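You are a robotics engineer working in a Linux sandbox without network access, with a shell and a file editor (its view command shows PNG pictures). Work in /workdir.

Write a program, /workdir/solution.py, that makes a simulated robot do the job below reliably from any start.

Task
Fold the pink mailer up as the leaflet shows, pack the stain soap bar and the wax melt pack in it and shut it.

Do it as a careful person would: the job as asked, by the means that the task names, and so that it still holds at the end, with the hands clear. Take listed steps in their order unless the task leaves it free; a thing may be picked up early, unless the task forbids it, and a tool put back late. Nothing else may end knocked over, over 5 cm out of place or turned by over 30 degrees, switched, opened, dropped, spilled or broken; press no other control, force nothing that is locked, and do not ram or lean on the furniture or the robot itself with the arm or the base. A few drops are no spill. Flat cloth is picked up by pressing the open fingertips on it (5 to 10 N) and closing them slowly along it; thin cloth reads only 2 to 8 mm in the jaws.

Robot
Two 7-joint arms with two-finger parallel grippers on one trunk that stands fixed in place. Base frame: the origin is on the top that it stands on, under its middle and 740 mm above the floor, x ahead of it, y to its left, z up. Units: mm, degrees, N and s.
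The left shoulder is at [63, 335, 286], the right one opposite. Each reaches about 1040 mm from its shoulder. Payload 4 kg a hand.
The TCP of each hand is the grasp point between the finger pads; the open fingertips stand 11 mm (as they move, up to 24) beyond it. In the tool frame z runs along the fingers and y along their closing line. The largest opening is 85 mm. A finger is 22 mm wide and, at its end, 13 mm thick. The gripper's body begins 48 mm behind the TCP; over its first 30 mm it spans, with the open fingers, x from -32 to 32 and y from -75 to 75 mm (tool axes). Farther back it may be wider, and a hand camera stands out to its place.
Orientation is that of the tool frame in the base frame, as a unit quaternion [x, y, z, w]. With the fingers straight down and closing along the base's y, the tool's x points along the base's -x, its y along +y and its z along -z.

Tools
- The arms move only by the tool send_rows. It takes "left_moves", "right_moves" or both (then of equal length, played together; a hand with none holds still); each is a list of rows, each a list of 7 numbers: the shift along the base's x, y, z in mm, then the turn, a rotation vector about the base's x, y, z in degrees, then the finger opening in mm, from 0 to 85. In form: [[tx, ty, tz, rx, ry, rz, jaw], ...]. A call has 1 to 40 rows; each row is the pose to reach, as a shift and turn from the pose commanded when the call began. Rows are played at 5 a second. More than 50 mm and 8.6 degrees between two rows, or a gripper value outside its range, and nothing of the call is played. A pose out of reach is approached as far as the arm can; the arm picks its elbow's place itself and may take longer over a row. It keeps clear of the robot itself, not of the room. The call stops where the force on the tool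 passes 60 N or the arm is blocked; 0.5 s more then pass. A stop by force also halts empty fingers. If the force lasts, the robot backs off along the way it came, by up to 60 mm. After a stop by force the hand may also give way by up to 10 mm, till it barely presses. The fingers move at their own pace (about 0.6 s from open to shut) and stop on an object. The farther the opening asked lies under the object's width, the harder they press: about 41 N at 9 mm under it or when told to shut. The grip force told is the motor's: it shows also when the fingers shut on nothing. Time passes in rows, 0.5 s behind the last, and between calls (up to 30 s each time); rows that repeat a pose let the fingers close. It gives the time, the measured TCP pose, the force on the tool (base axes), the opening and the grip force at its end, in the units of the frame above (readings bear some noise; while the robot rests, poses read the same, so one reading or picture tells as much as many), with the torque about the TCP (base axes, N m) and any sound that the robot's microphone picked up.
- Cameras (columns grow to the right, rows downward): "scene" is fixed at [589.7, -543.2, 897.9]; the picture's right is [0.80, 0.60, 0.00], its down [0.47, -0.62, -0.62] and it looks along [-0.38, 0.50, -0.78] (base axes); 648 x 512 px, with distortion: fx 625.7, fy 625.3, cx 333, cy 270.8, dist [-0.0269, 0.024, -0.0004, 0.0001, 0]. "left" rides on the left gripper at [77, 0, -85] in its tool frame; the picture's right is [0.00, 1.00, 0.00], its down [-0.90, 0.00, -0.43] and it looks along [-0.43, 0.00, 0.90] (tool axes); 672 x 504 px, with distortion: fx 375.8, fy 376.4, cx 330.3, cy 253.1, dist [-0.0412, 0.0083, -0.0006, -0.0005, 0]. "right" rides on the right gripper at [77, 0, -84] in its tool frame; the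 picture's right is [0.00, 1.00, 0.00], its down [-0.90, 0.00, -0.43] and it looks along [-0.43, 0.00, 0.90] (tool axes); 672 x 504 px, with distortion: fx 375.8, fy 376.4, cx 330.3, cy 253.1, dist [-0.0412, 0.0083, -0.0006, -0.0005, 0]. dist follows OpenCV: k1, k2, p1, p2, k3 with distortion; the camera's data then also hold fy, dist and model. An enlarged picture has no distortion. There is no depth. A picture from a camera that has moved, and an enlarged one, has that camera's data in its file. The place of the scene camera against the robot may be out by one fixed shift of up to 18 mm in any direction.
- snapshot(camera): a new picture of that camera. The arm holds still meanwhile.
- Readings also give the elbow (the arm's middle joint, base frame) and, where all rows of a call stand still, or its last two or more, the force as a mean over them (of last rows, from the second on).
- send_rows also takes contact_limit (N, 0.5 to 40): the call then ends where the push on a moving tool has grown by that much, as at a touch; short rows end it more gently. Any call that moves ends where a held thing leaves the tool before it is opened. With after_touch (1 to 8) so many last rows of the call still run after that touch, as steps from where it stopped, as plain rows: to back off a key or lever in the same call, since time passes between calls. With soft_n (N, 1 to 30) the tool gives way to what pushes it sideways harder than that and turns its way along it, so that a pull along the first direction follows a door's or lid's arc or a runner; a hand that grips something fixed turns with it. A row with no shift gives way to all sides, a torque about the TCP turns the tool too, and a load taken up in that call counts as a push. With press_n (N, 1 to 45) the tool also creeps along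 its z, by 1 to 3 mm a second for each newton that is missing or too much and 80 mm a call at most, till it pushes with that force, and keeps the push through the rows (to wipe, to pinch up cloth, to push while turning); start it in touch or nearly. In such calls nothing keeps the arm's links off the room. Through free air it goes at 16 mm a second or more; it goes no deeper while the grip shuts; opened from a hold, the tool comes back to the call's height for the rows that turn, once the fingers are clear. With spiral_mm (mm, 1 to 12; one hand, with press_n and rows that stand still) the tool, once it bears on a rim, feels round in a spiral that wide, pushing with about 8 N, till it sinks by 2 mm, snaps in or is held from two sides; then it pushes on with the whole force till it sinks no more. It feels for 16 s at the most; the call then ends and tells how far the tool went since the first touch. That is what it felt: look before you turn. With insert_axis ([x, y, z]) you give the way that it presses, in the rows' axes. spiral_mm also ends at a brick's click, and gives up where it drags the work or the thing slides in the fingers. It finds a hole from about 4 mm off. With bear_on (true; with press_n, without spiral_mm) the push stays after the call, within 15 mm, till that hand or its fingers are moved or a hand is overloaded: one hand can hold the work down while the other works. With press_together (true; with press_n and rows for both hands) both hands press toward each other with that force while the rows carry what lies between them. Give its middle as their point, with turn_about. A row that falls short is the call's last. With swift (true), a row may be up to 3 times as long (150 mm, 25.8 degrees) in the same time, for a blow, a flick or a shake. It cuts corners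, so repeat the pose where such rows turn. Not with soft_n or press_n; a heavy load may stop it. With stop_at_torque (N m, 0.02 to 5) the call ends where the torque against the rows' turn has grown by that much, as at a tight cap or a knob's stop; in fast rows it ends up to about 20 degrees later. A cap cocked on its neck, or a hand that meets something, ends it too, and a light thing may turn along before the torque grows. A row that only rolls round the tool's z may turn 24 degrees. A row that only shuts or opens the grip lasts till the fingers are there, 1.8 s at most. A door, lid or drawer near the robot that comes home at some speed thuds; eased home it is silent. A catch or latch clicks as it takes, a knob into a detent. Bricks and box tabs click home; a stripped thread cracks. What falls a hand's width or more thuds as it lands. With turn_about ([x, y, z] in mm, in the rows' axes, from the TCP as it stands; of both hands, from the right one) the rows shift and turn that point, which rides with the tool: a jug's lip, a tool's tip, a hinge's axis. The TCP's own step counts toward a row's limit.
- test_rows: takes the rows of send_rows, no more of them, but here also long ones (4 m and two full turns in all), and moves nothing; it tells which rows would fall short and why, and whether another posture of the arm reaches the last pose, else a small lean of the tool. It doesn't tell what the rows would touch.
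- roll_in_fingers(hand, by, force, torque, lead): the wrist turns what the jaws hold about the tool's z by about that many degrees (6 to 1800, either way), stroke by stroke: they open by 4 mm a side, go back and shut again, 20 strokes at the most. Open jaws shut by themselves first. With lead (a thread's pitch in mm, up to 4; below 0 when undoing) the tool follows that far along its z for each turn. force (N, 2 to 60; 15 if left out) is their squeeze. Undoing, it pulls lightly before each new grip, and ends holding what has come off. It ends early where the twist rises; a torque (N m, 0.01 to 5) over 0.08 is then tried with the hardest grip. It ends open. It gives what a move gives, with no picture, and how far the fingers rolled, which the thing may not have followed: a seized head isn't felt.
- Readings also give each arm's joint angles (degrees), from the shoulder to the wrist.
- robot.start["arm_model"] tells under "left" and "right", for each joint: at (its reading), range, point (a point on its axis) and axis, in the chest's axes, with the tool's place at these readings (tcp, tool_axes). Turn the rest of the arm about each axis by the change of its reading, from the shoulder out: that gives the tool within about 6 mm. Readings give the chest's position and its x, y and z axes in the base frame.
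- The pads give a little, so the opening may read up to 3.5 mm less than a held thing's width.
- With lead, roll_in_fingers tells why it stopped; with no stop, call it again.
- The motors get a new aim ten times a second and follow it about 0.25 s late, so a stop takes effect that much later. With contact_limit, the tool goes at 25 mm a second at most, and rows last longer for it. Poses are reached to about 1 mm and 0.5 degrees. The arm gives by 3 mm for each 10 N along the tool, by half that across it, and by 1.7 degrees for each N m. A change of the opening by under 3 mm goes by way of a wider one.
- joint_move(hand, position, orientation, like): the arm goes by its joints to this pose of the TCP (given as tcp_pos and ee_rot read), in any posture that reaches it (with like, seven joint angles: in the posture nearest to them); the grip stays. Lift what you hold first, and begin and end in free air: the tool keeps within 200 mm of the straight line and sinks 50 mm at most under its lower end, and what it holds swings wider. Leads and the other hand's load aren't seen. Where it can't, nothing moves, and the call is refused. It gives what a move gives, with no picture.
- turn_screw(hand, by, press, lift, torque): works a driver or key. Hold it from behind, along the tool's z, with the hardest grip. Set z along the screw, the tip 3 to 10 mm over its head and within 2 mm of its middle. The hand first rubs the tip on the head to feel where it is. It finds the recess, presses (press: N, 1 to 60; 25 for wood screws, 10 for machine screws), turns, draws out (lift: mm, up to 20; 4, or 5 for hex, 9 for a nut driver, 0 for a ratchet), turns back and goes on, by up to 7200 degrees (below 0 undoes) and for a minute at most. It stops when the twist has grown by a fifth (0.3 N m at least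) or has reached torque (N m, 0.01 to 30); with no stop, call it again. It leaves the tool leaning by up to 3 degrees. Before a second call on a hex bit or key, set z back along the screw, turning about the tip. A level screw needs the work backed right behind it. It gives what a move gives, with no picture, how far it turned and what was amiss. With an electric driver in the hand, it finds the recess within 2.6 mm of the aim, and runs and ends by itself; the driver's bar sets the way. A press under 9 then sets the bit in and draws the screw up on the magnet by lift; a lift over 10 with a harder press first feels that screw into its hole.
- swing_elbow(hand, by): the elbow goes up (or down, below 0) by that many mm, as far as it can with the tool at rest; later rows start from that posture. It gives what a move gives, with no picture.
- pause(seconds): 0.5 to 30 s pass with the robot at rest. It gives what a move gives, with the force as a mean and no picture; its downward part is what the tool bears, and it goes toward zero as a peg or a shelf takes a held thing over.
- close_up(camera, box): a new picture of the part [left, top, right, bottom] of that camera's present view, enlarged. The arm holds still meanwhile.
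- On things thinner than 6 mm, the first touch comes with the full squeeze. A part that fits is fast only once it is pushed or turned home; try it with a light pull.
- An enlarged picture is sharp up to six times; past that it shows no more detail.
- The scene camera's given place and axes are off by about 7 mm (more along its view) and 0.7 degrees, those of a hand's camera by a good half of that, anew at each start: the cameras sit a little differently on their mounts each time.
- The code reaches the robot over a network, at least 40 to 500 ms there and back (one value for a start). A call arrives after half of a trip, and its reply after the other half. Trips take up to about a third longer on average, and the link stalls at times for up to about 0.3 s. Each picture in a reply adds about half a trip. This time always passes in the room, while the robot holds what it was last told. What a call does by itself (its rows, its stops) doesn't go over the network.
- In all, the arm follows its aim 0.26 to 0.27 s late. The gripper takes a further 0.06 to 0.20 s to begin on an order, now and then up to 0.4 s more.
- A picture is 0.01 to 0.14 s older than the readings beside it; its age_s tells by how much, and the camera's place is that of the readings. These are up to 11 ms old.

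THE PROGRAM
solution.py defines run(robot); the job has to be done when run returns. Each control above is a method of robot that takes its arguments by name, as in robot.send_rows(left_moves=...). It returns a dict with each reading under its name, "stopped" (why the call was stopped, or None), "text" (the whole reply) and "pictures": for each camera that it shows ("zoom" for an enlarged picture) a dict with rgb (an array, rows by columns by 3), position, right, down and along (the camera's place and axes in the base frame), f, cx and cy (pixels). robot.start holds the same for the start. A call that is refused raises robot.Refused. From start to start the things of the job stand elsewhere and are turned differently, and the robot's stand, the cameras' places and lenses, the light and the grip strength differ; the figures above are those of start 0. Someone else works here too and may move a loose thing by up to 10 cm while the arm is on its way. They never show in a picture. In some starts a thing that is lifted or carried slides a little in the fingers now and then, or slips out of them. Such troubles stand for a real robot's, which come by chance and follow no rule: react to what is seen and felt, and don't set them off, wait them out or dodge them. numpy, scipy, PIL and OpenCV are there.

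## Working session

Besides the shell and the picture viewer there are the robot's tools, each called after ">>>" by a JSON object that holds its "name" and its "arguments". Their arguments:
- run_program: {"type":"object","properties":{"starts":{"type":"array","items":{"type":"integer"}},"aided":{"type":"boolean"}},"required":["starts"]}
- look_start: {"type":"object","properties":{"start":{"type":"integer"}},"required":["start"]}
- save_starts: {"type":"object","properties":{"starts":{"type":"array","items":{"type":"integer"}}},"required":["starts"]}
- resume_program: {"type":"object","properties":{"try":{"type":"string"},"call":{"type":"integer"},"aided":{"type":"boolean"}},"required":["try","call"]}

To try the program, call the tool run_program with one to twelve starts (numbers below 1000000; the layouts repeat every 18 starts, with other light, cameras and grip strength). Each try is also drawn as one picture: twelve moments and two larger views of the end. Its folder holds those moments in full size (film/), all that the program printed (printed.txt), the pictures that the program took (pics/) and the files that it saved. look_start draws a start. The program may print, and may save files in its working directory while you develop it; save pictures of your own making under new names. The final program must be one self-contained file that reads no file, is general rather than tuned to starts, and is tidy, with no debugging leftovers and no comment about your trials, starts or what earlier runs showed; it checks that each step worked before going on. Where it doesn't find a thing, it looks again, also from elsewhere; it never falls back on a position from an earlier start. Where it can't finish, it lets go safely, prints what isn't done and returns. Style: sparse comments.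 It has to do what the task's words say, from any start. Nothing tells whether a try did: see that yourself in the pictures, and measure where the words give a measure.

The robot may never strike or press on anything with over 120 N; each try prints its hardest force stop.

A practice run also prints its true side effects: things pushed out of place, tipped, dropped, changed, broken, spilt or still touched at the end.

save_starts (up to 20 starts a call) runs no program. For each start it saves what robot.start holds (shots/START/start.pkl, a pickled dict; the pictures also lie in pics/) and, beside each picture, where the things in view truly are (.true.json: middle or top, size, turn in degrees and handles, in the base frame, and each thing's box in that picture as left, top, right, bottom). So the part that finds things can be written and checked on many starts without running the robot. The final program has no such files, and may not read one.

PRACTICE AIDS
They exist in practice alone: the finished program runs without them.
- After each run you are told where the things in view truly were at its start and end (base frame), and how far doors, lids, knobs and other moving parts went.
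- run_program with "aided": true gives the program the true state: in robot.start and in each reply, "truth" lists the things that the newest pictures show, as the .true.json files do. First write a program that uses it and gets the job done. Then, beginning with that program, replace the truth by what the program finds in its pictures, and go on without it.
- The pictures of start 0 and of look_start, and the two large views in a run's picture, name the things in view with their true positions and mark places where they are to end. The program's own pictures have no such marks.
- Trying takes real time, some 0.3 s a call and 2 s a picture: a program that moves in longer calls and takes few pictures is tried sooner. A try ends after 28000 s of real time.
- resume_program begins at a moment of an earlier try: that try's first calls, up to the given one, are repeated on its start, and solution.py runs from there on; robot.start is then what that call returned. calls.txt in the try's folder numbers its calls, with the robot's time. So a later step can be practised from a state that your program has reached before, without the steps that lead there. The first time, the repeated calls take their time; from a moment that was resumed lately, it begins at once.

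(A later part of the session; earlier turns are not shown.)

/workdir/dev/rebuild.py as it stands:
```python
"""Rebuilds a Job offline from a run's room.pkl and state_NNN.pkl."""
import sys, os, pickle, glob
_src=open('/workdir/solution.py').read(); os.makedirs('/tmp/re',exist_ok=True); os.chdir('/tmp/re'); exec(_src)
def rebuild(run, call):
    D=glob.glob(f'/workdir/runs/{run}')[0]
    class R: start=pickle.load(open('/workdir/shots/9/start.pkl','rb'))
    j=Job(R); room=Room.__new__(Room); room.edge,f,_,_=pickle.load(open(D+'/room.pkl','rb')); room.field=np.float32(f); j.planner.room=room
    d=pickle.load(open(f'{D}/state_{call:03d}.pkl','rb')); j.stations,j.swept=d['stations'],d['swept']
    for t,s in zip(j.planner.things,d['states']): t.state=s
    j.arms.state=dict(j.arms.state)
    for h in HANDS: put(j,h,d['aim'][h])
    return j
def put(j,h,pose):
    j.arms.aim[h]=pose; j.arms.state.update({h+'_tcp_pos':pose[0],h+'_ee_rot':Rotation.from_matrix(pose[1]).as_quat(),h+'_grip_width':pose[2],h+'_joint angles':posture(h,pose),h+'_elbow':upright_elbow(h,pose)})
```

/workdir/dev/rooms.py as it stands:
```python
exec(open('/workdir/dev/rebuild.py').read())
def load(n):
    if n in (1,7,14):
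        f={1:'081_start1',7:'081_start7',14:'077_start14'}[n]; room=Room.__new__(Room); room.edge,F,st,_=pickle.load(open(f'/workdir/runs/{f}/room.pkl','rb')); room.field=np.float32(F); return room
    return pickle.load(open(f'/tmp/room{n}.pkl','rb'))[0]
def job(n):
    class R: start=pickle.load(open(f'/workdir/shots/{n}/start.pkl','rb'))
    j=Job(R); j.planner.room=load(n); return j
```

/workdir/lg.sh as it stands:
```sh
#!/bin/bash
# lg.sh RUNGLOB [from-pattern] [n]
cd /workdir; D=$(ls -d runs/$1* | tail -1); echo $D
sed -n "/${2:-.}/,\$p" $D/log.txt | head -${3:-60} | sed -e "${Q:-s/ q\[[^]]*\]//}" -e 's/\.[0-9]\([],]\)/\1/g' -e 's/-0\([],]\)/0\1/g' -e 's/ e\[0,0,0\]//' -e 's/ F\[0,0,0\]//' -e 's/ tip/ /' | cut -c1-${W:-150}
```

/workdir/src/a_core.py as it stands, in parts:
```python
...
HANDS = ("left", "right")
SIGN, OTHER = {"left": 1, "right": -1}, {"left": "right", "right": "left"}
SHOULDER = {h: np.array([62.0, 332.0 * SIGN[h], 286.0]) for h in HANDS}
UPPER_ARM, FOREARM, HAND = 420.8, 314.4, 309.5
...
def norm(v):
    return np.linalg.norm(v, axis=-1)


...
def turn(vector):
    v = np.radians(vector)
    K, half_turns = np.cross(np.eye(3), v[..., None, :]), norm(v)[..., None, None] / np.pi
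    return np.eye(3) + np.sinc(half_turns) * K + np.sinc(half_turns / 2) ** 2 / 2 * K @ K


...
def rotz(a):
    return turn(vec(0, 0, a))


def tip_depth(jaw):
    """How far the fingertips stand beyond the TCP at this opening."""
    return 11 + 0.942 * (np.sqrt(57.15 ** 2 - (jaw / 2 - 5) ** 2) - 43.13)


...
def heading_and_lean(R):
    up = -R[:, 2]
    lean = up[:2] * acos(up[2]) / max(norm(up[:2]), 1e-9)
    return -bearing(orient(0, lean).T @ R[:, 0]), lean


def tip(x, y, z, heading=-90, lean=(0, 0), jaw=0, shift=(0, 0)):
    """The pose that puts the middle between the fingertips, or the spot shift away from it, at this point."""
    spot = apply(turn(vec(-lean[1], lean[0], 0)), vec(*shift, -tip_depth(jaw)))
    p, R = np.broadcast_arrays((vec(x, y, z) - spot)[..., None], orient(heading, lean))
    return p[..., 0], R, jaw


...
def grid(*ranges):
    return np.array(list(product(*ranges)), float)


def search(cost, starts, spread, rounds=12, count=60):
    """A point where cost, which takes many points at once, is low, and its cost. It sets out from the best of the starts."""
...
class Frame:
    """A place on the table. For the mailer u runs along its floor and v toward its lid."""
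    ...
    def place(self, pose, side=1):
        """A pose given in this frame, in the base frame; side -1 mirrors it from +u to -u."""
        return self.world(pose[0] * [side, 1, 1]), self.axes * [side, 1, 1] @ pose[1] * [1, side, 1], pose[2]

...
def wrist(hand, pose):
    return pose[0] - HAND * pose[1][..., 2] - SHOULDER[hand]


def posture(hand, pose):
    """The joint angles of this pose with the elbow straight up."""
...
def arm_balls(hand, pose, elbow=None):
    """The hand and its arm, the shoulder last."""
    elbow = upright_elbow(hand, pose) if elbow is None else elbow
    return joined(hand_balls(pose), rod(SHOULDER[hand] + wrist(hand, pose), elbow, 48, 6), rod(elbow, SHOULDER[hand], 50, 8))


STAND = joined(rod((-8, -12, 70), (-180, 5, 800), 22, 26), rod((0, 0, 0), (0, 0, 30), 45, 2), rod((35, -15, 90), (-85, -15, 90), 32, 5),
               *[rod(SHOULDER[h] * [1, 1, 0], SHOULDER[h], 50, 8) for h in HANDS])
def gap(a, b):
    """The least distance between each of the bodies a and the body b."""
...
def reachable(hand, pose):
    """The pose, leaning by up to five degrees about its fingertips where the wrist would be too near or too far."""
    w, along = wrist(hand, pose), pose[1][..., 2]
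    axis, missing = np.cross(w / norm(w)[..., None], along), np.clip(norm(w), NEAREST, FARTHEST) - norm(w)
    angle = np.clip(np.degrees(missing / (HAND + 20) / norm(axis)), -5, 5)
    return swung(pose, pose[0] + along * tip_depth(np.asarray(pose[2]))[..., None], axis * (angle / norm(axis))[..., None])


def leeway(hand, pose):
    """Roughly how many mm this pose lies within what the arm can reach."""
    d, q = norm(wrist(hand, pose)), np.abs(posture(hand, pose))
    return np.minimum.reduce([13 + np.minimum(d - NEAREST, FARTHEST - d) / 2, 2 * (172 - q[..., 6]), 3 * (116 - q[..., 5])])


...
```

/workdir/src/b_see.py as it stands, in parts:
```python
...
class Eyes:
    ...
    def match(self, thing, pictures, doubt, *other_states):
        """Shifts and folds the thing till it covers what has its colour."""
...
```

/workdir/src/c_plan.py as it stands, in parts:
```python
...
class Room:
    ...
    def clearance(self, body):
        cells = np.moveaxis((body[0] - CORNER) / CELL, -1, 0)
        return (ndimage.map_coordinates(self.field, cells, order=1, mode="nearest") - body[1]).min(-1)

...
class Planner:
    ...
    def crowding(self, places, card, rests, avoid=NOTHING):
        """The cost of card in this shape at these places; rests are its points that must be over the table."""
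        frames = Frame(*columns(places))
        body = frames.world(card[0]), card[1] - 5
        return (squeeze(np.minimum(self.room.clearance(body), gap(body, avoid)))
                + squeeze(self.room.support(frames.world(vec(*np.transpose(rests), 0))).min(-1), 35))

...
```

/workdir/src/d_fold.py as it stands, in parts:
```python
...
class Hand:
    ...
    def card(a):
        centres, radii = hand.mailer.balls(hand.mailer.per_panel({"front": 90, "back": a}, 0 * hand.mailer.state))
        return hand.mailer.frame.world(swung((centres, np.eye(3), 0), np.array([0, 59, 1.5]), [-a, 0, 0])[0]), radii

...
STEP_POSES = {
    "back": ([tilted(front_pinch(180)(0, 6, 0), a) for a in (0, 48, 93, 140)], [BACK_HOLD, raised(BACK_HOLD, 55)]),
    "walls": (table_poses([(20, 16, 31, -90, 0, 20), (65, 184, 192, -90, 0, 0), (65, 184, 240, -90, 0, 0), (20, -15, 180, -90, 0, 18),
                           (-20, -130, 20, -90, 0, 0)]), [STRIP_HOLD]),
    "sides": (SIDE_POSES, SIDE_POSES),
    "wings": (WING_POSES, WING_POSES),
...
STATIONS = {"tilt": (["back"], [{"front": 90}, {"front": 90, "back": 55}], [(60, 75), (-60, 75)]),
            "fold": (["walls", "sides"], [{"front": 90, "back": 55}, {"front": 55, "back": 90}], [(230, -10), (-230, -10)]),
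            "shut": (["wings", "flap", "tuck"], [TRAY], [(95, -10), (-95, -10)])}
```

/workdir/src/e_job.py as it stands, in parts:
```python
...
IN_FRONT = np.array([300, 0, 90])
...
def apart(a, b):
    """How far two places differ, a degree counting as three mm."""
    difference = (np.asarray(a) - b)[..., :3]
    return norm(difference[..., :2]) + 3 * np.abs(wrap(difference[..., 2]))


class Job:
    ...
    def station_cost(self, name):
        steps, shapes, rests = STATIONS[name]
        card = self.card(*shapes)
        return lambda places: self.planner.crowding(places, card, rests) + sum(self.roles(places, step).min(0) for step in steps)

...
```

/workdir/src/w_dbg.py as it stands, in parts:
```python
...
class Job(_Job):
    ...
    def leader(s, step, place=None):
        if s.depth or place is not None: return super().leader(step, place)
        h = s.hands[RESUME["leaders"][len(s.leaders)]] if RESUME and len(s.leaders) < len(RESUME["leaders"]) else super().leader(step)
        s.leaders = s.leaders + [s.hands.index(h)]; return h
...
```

View /workdir/pics/m.png

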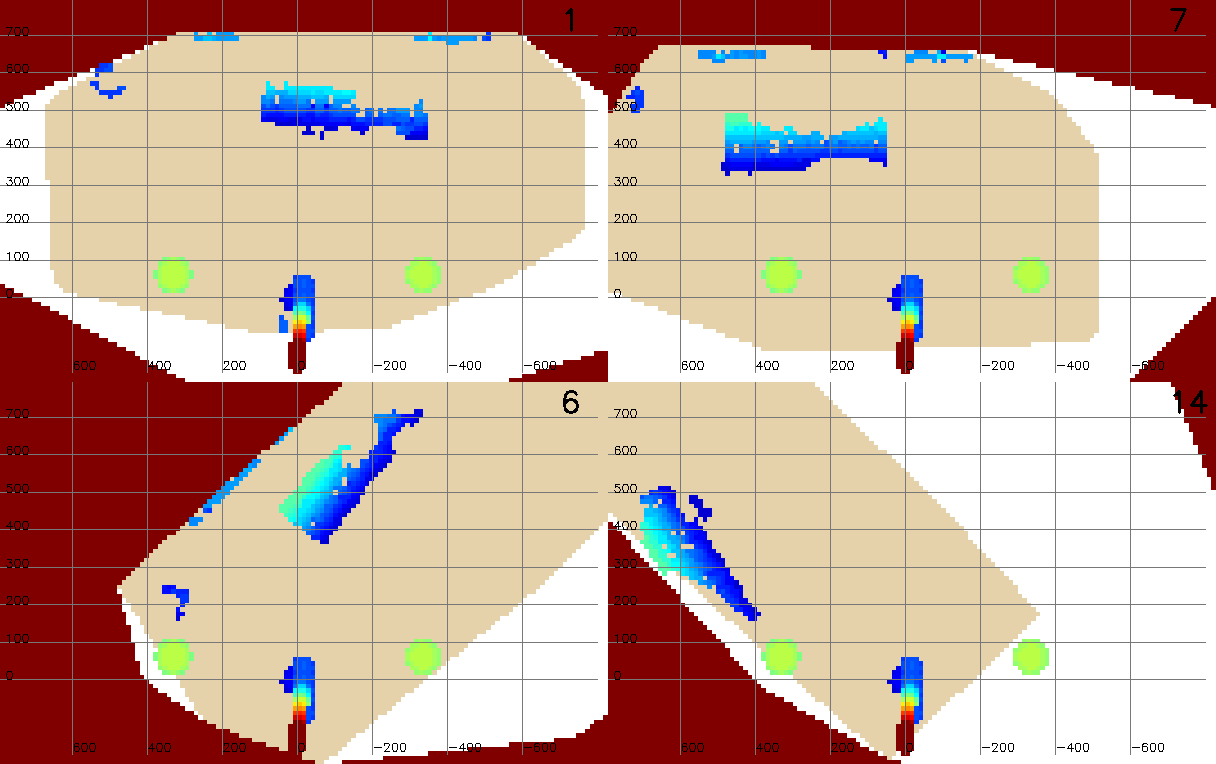

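```bash
cd /workdir && cat > /tmp/t.py <<'EOF'
exec(open('/workdir/dev/rooms.py').read())
def desc(p):
    h,l=heading_and_lean(p[1]); t=p[0]+p[1][:,2]*tip_depth(p[2]); return f"{t.round().astype(int).tolist()}h{h:.0f}l{l.round().astype(int).tolist()}".replace(' ','')
for n in (1,7,6):
    j=job(n); P=j.planner; places, near = grid(range(160, 560, 35), range(-500, 501, 40), range(0, 360, 15)), IN_FRONT
    for name in ("fold","tilt","shut"):
        c=j.station_cost(name); st,co=search(lambda x:c(x)+0.7*apart(x,near),np.r_[places,[near]],(20,25,8),16); 
        if name=='fold': near=st
        steps,shapes,rests=STATIONS[name]
        print(n,name,st.round(),round(float(c([st])[0])),'crowd',P.crowding([st],j.card(*shapes),rests).round())
        for step in steps:
            lead=j.leader(step,st)
            for role,hand in zip(STEP_POSES[step],(lead,lead.other)):
                for p in role:
                    w=reachable(hand.name,Frame(*st).place(p,hand.side)); b=arm_balls(hand.name,w); room=P.room.clearance((b[0][:-3],b[1][:-3])); lw=leeway(hand.name,w)
                    if min(room,lw)<11: q=posture(hand.name,w); print('   ',step,hand.name[0],desc(p),f'room {room:.0f} lee {lw:.0f} d{norm(wrist(hand.name,w)):.0f} q7 {q[6]:.0f}')
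EOF
python3 /tmp/t.py
```

```text
1 fold [289. 208.  69.] 918 crowd [30.]
    sides r [146,-114,14]h-90l[12,-26] room -9 lee 124 d466 q7 -20
    sides r [173,0,26]h-0l[0,-3] room 81 lee 4 d420 q7 -170
    sides r [212,0,60]h-90l[35,-9] room 80 lee 5 d229 q7 66
    sides r [105,0,55]h-0l[10,0] room 80 lee -9 d434 q7 -176
1 tilt [422. 232.  61.] 1 crowd [0.]
1 shut [258. 222.  83.] 142 crowd [0.]
7 fold [ 279. -197.   92.] 603 crowd [45.]
    sides l [200,-20,90]h-0l[30,-24] room 8 lee 90 d398 q7 -75
    sides l [146,-114,14]h-90l[12,-26] room 2 lee 86 d563 q7 -18
    sides l [212,0,60]h-90l[35,-9] room 2 lee 34 d288 q7 58
    sides r [146,-114,14]h-90l[12,-26] room 5 lee 124 d488 q7 15
7 tilt [ 299. -198.   64.] 1 crowd [0.]
7 shut [ 266. -257.   90.] 827 crowd [0.]
    wings l [71,-7,107]h-104l[46,-44] room 4 lee 108 d520 q7 26
    flap l [45,-21,174]h11l[20,-72] room 11 lee 5 d706 q7 -144
    flap l [45,-52,201]h10l[19,-64] room 0 lee 10 d710 q7 -145
    tuck l [20,73,44]h90l[0,8] room 9 lee 78 d580 q7 93
6 fold [ 331. -377.  133.] 964 crowd [0.]
    sides l [168,95,16]h-0l[35,-24] room -10 lee 49 d433 q7 148
    sides l [146,-114,14]h-90l[12,-26] room -10 lee 124 d489 q7 -47
    sides l [158,0,6]h-90l[-28,0] room 80 lee 3 d730 q7 -114
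6 tilt [ 420. -292.  133.] 1 crowd [0.]
6 shut [ 226. -217.   99.] 707 crowd [0.]
    wings l [123,52,179]h1l[15,-4] room 74 lee 9 d420 q7 -167
    wings l [71,-7,107]h-104l[46,-44] room 6 lee 92 d403 q7 43
    tuck l [20,73,44]h90l[0,8] room 9 lee 90 d556 q7 78
```

```bash
cd /workdir && Q="s/XX//" W=170 ./lg.sh 081_start7 '###### raise_front' 42 | grep -v "^    \[" ; Q="s/XX//" W=170 ./lg.sh 081_start1 '###### raise_back' 34 | grep -v "^    \[" | tail -14
```

```text
runs/081_start7
###### raise_front [] 67
#68 t160 l [-61,240,14] e[0,0,1] w0.0 q[26,28,-1,141,4,11,152] 
#69 t166 r [-1,2,12] e[-1,1,0] w0.2 q[93,44,3,96,-3,40,-47] 
#70 t168 l [-61,242,3] e[0,1,6] F[-1,0,17] w0.0 q[26,31,-1,142,4,8,152] 
#70 t168 r [-1,2,3] e[0,1,6] F[5,0,15] w0.2 q[93,45,2,96,-3,39,-47] 
#71 t172 l [-50,245,3] e[-106,0,6] w0.0 q[39,32,-2,133,7,15,148] 
#71 t172 r [11,1,3] e[-13,1,7] F[-1,0,0] w0.2 q[99,41,9,108,-11,31,-66] 
LETGO 71 the mailer could not be drawn clear ['raise_front', 'drag', 'require']
#72 t173 l [-50,246,3] w0.0 q[39,32,-2,133,7,15,148] 
#73 t175 l [-51,245,96] e[-1,0,0] F[1,0,0] w0.0 q[34,17,-8,128,5,35,150] 
#74 t176 r [11,1,3] w0.2 q[99,41,9,108,-11,31,-66] 
#75 t179 r [11,0,96] e[0,-1,0] w0.2 q[101,31,12,104,-8,45,-69] 
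  == #78 pink [40,128,260] q0.98 s0.4 err[0,1] 0.3 tilt0 F=1/0
###### raise_front [] 78
#79 t186 l [-60,242,14] e[1,1,0] w0.0 q[36,30,-3,135,4,15,147] 
#80 t189 r [-1,1,14] e[-1,0,0] F[0,0,-1] w0.2 q[109,43,25,104,-28,40,-122] 
#81 t191 l [-61,243,3] e[0,1,6] F[0,0,17] w0.0 q[36,32,-2,135,5,12,147] 
#81 t191 r [0,1,3] e[0,0,6] F[3,0,12] w0.2 q[108,44,24,104,-28,38,-122] 
#82 t194 l [-57,238,3] e[1,6,6] F[0,7,18] w0.0 q[42,31,-2,142,6,7,144] 
#82 t194 r [-4,-7,3] e[-1,2,6] F[2,5,14] w0.2 q[106,45,14,99,-16,38,-141] 
#83 t196 l [-59,233,103] F[1,0,0] w0.0 q[39,11,-6,135,2,33,147] 
#83 t196 r [-1,-8,103] e[1,0,0] F[0,-1,0] w0.2 q[109,35,18,95,-13,52,-144] 
  == #86 pink [5,144,258] q0.98 s0.4 err[0,1] 0.2 tilt0 
#87 t202 l [-33,287,151] e[0,0,1] F[0,-1,0] w0.0 q[37,12,-6,121,2,47,149] 
#88 t204 r [-1,26,63] F[0,1,0] w0.2 q[88,42,4,90,-15,58,-103] 
   route l True spare 44 13 69 rows 47 top 277 cpu 0.7
#89 t212 l [-240,-82,254] e[-286,76,173] F[1,0,0] w0.0 q[-78,-26,24,130,14,84,50] 
   elbow l t214 [-78, -26, 24, 130, 14, 84, 50]
   route l True spare 13 13 52 rows 18 top 277 cpu 0.6
#91 t215 l [-240,-82,254] e[-286,76,173] w0.0 q[-78,-26,24,130,14,84,50] 
LETGO 91 the left hand did not get to its place (out of reach) ['raise_front', 'travel', 'travel', 'require']
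#92 t217 l [-240,-82,253] w0.0 q[-78,-26,24,130,14,84,50] 
#93 t218 l [-248,-83,294] w0.0 q[-78,-27,22,123,13,92,49] 
#94 t220 r [-1,25,63] w0.2 q[87,42,2,90,-14,58,-105] 
#95 t224 r [-8,32,102] w0.2 q[50,69,-84,85,55,84,-160] 
  == #98 pink [5,145,258] q0.94 s0.4 err[0,0] 0.2 tilt0 F=1/0
###### raise_front [] 98
   elbow r t229 [50, 69, -84, 85, 55, 84, -160]
   elbow l t230 [-78, -27, 22, 123, 13, 92, 49]
  == #118 pink [356,-38,90] q0.83 s0.6 err[0,0] -0.2 tilt2 B=56/54
###### square_walls [] 118
#119 t253 r [-27,-60,13] e[0,-2,3] F[-1,-1,10] w3.3 q[-120,-44,-152,104,-29,44,75] 
  == #122 pink [302,1,90] q0.81 s0.6 err[0,0] -0.5 tilt0 
#123 t260 l [183,-1,14] w0.0 q[18,31,-1,134,-26,20,6] 
#124 t261 l [182,-2,3] e[0,0,9] F[1,3,27] w0.0 q[17,33,-4,135,-28,17,8] 
#125 t263 l [182,-2,3] e[0,0,9] F[2,4,36] w0.0 q[16,33,-4,135,-28,16,8] 
#126 t264 l [182,-2,3] e[-1,-3,0] F[0,0,37] w0.0 q[16,33,-4,136,-28,15,8] F=86
#127 t266 r [-27,-60,25] e[0,0,2] w84.9 q[-120,-44,-152,104,-29,45,75] F=44
#128 t268 r [-26,-60,113] w84.9 q[-117,-35,-147,100,-23,56,70] F=38
  == #131 pink [303,1,90] q0.95 s0.6 err[0,0] -0.0 tilt0 F=37/38
   elbow r t272 [-134, -32, -174, 101, -5, 52, 54]
#133 t276 r [-190,-25,119] w0.0 q[-133,-24,-135,120,-31,57,18] 
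  == #136 pink [302,0,90] q0.93 s0.4 err[0,0] -0.3 tilt0 
```

View /workdir/runs/081_start7/film.png

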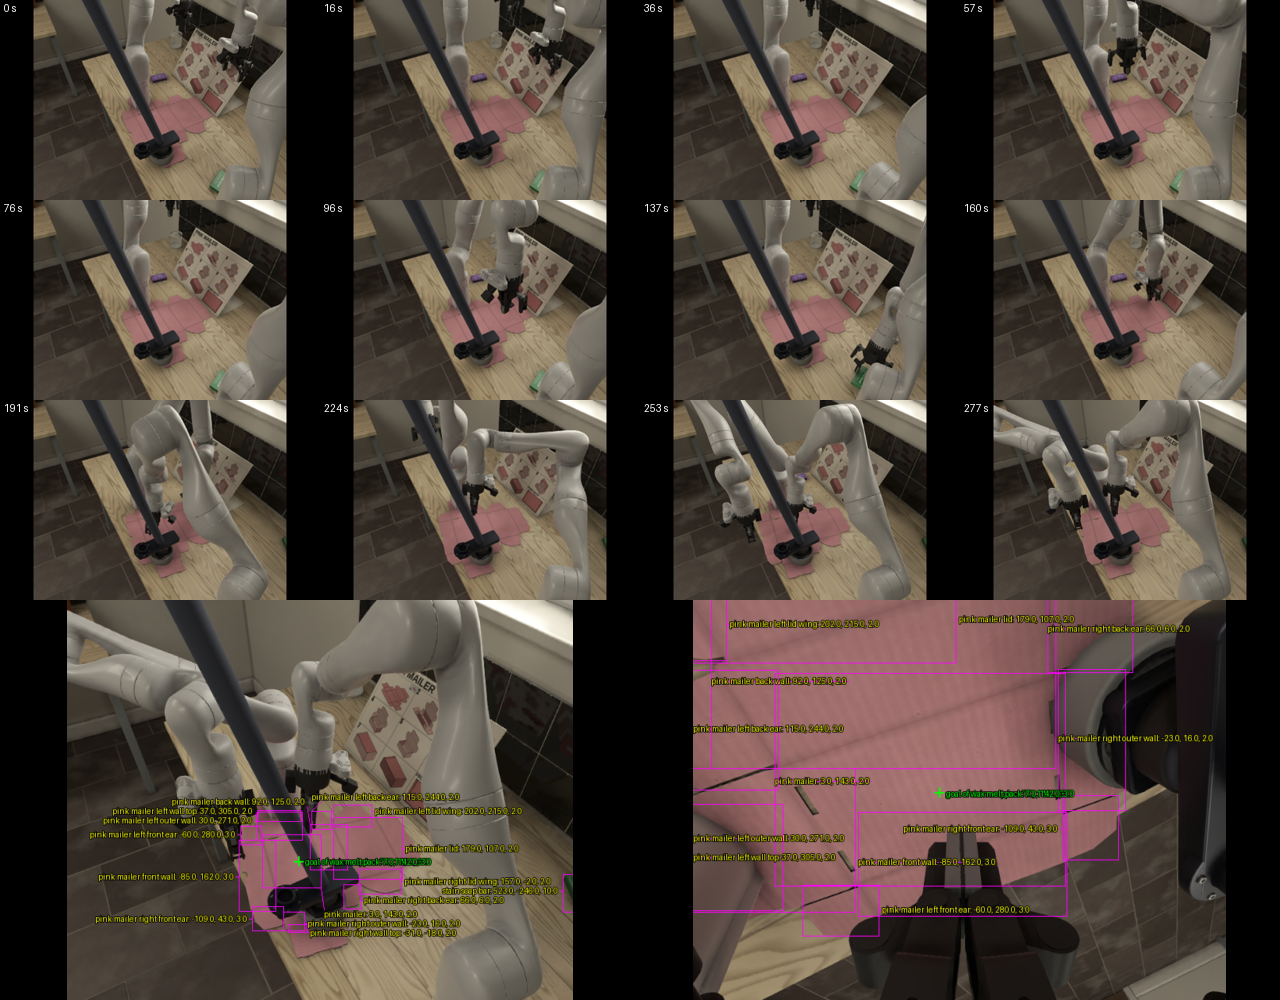

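```bash
cd /workdir && sed -i 's#runs/$1\* |#runs/$1 |#' lg.sh && cat > /tmp/t.py <<'EOF'
exec(open('/workdir/dev/rooms.py').read())
import json
for n in (1,7,17,6,11,14):
    out=[]
    for s in [n]+[k for k in range(1000,1040) if k%18==n]:
        T={}
        for f in glob.glob(f'/workdir/shots/{s}/pics/*.true.json'):
            d=json.load(open(f)); T.update({t['name']:t for t in (d if isinstance(d,list) else d.get('things',d))})
        out.append([np.round([*T[k]['centre'][:2],T[k]['yaw']]).astype(int).tolist() if k in T else None for k in ('pink mailer','stain soap bar','wax melt pack')])
    print(n,out[0],out[1][0],out[2][0])
def fk(h,q):
    s=SIGN[h]; R=rotz(-s*q[0])@turn([0,q[1],0]); e=SHOULDER[h]+UPPER_ARM*R[:,2]; R=R@rotz(-s*q[2])@turn([0,q[3],0]); w=e+FOREARM*R[:,2]; R=R@rotz(-s*q[4])@turn([0,q[5],0])@rotz(-s*q[6]+180)
    return (w+HAND*R[:,2],R,0.),e
p=tip(300,100,50,40,(10,-20)); 
for h in HANDS: print(np.abs(fk(h,posture(h,p))[0][0]-p[0]).max().round(1),np.abs(fk(h,posture(h,p))[0][1]-p[1]).max().round(2))
for run in ('081_start1','081_start7'):
    q={}; L=open(f'/workdir/runs/{run}/log.txt').read().split('\n')
    for i,l in enumerate(L):
        m=re.match(r'#\d+ t\d+ (\w) .* q(\[[^]]*\])',l) or re.match(r' +elbow (\w) t\d+ (\[.*\])',l)
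        if m: q[{'l':'left','r':'right'}[m[1]]]=eval(m[2])
        if 'would meet' in l:
            a,b=[arm_balls(h,*fk(h,q[h])) for h in HANDS]; D=norm(a[0][:,None]-b[0])-a[1][:,None]-b[1]; i_,j_=np.unravel_index(D.argmin(),D.shape)
            print(run,L[i-1][:5],re.search(r'(\w+) hand out',l)[1],re.search('meet ([^;]*)',l)[1],'gap',D.min().round(),i_,j_,'stand',[gap((x[0][:-3],x[1][:-3]),STAND).round() for x in (a,b)],q)
EOF
python3 /tmp/t.py
```

```text
1 [[183, -58, -138], [220, -491, 170], [11, 214, -128]] [183, -58, -138] [183, -58, -138]
7 [[45, 167, -93], [143, -221, -158], [239, 470, -9]] [45, 167, -93] [45, 167, -93]
17 [[56, -164, -89], [229, -372, 148], [190, 110, 89]] [56, -164, -89] [56, -164, -89]
6 [[258, -431, -47], [497, -502, 24], [120, -111, 130]] [258, -431, -47] [258, -432, -47]
11 [[505, 193, 56], [678, 457, 158], [310, -65, 175]] [505, 193, 56] [505, 193, 56]
14 [[385, 150, 6], [656, 527, 117], [176, -29, 12]] [385, 151, 6] [385, 151, 6]
43.0 1.52
161.7 0.74
081_start1 #131  right the other arm gap 61.0 28 12 stand [np.float64(950.0), np.float64(61.0)] {'left': [-31, 23, 74, 123, -28, 54, -106], 'right': [90, 59, 29, 52, -7, 82, -25]}
081_start1 #135  right the other arm gap 21.0 12 19 stand [np.float64(950.0), np.float64(950.0)] {'left': [-26, 18, 78, 118, -21, 59, -114], 'right': [60, 74, -76, 48, 79, 108, -59]}
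081_start1 #143  right the other arm gap 21.0 12 19 stand [np.float64(950.0), np.float64(950.0)] {'left': [-26, 18, 78, 118, -21, 59, -114], 'right': [60, 74, -76, 48, 79, 108, -59]}
081_start1 #145  right the other arm gap 21.0 12 19 stand [np.float64(950.0), np.float64(950.0)] {'left': [-26, 18, 78, 118, -21, 59, -114], 'right': [60, 74, -76, 48, 79, 108, -59]}
081_start1 #149  right the other arm gap -12.0 11 21 stand [np.float64(950.0), np.float64(950.0)] {'left': [-20, 11, 80, 114, -13, 64, -123], 'right': [61, 72, -72, 47, 76, 107, -57]}
081_start7 #89 t left the robot's body gap -5.0 25 14 stand [np.float64(12.0), np.float64(66.0)] {'left': [-78, -26, 24, 130, 14, 84, 50], 'right': [88, 42, 4, 90, -15, 58, -103]}
081_start7 #91 t left the other arm gap -5.0 25 14 stand [np.float64(12.0), np.float64(66.0)] {'left': [-78, -26, 24, 130, 14, 84, 50], 'right': [88, 42, 4, 90, -15, 58, -103]}
```

```bash
cd /workdir && cat >> dev/rooms.py <<'EOF'
def fk(h,q):
    s=SIGN[h]; R=rotz(-s*q[0])@turn([0,q[1],0]); e=SHOULDER[h]+UPPER_ARM*R[:,2]; R=R@rotz(s*q[2])@turn([0,q[3],0]); w=e+FOREARM*R[:,2]; R=R@rotz(s*q[4])@turn([0,q[5],0])@rotz(s*q[6]+180)
    return (w+HAND*R[:,2],R,0.),e
EOF
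python3 - <<'EOF'
s=open('/tmp/t.py').read()
a=s.index('for n in (1,7'); b=s.index('p=tip(300')
open('/tmp/t.py','w').write(s[:a]+s[b:])
EOF
python3 /tmp/t.py | sed 's/np.float64//g'; Q="s/XX//" W=150 ./lg.sh 081_start1 '###### raise_back' 34 | grep -v "^    \[" | sed -n 2,22p
```

```text
0.0 0.0
0.0 0.0
081_start1 #131  right the other arm gap -5.0 25 14 stand [(950.0), (61.0)] {'left': [-31, 23, 74, 123, -28, 54, -106], 'right': [90, 59, 29, 52, -7, 82, -25]}
081_start1 #135  right the other arm gap -12.0 26 14 stand [(950.0), (48.0)] {'left': [-26, 18, 78, 118, -21, 59, -114], 'right': [60, 74, -76, 48, 79, 108, -59]}
081_start1 #143  right the other arm gap -12.0 26 14 stand [(950.0), (48.0)] {'left': [-26, 18, 78, 118, -21, 59, -114], 'right': [60, 74, -76, 48, 79, 108, -59]}
081_start1 #145  right the other arm gap -12.0 26 14 stand [(950.0), (48.0)] {'left': [-26, 18, 78, 118, -21, 59, -114], 'right': [60, 74, -76, 48, 79, 108, -59]}
081_start1 #149  right the other arm gap -5.0 26 14 stand [(950.0), (50.0)] {'left': [-20, 11, 80, 114, -13, 64, -123], 'right': [61, 72, -72, 47, 76, 107, -57]}
081_start7 #89 t left the robot's body gap 11.0 25 14 stand [(12.0), (69.0)] {'left': [-78, -26, 24, 130, 14, 84, 50], 'right': [88, 42, 4, 90, -15, 58, -103]}
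081_start7 #91 t left the other arm gap 11.0 25 14 stand [(12.0), (69.0)] {'left': [-78, -26, 24, 130, 14, 84, 50], 'right': [88, 42, 4, 90, -15, 58, -103]}
###### raise_back [] 111
#112 t235 l [-105,42,150] w0.2 q[72,24,23,104,-12,54,16] 
#113 t239 r [-32,-71,12] e[0,0,-4] w69.9 q[56,38,-25,123,36,26,114] 
#114 t241 r [-32,-59,9] e[0,-1,0] F[0,0,4] w2.9 q[54,37,-25,124,36,27,115] F=90
  == #117 pink [185,-61,222] q0.92 s0.8 err[-1,2] 0.4 tilt0 F=89/90
#118 t246 l [-194,197,240] e[0,3,0] w0.2 q[56,39,23,60,-14,84,25] 
#120 t257 r [-32,-59,8] e[0,1,-1] F[-2,0,2] w3.1 q[61,50,18,84,-18,48,9] rfe=3
  == #123 pink [387,159,46] q0.98 s0.5 err[0,-2] -0.2 tilt0 
   route l True spare 41 11 55 rows 28 top 264 cpu 0.5
#124 t267 l [54,95,14] e[-1,2,0] F[0,0,1] w0.2 q[3,37,25,142,-84,40,-45] 
#125 t269 l [54,94,6] e[-1,1,8] F[-2,4,26] w0.2 q[3,39,25,142,-87,40,-42] 
#126 t270 l [53,94,6] e[-1,1,8] F[-1,4,23] w0.2 q[3,38,25,142,-87,40,-42] 
#127 t272 l [53,94,6] e[1,-3,0] F[0,-2,21] w0.2 q[2,39,25,142,-88,41,-40] 
#128 t275 r [-24,-22,126] e[0,-1,3] F[2,-1,8] w3.3 q[74,44,21,72,-15,67,-7] F=-1 B=91
#129 t277 l [13,62,53] e[-4,1,-7] F[0,1,0] w0.2 q[6,28,28,141,-72,40,-59] 
   route l True spare -20 -20 25 rows 14 top 174 cpu 0.0
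#130 t281 l [-265,444,150] e[-1,2,0] w0.2 q[-31,23,74,123,-28,54,-106] 
#131 t284 r [7,52,96] e[144,145,84] F[0,1,4] w2.8 q[90,59,29,52,-7,82,-25] F=-22 B=131
LETGO 131 the right hand was stopped (out of reach) ['raise_back', 'tilt_floor', 'move', 'require']
#132 t285 l [425,234,151] e[1,0,1] w0.2 q[-31,23,74,122,-28,55,-106] 
#133 t287 l [425,235,189] e[1,0,0] F[0,-1,0] w0.2 q[-26,18,78,118,-21,59,-114] 
```

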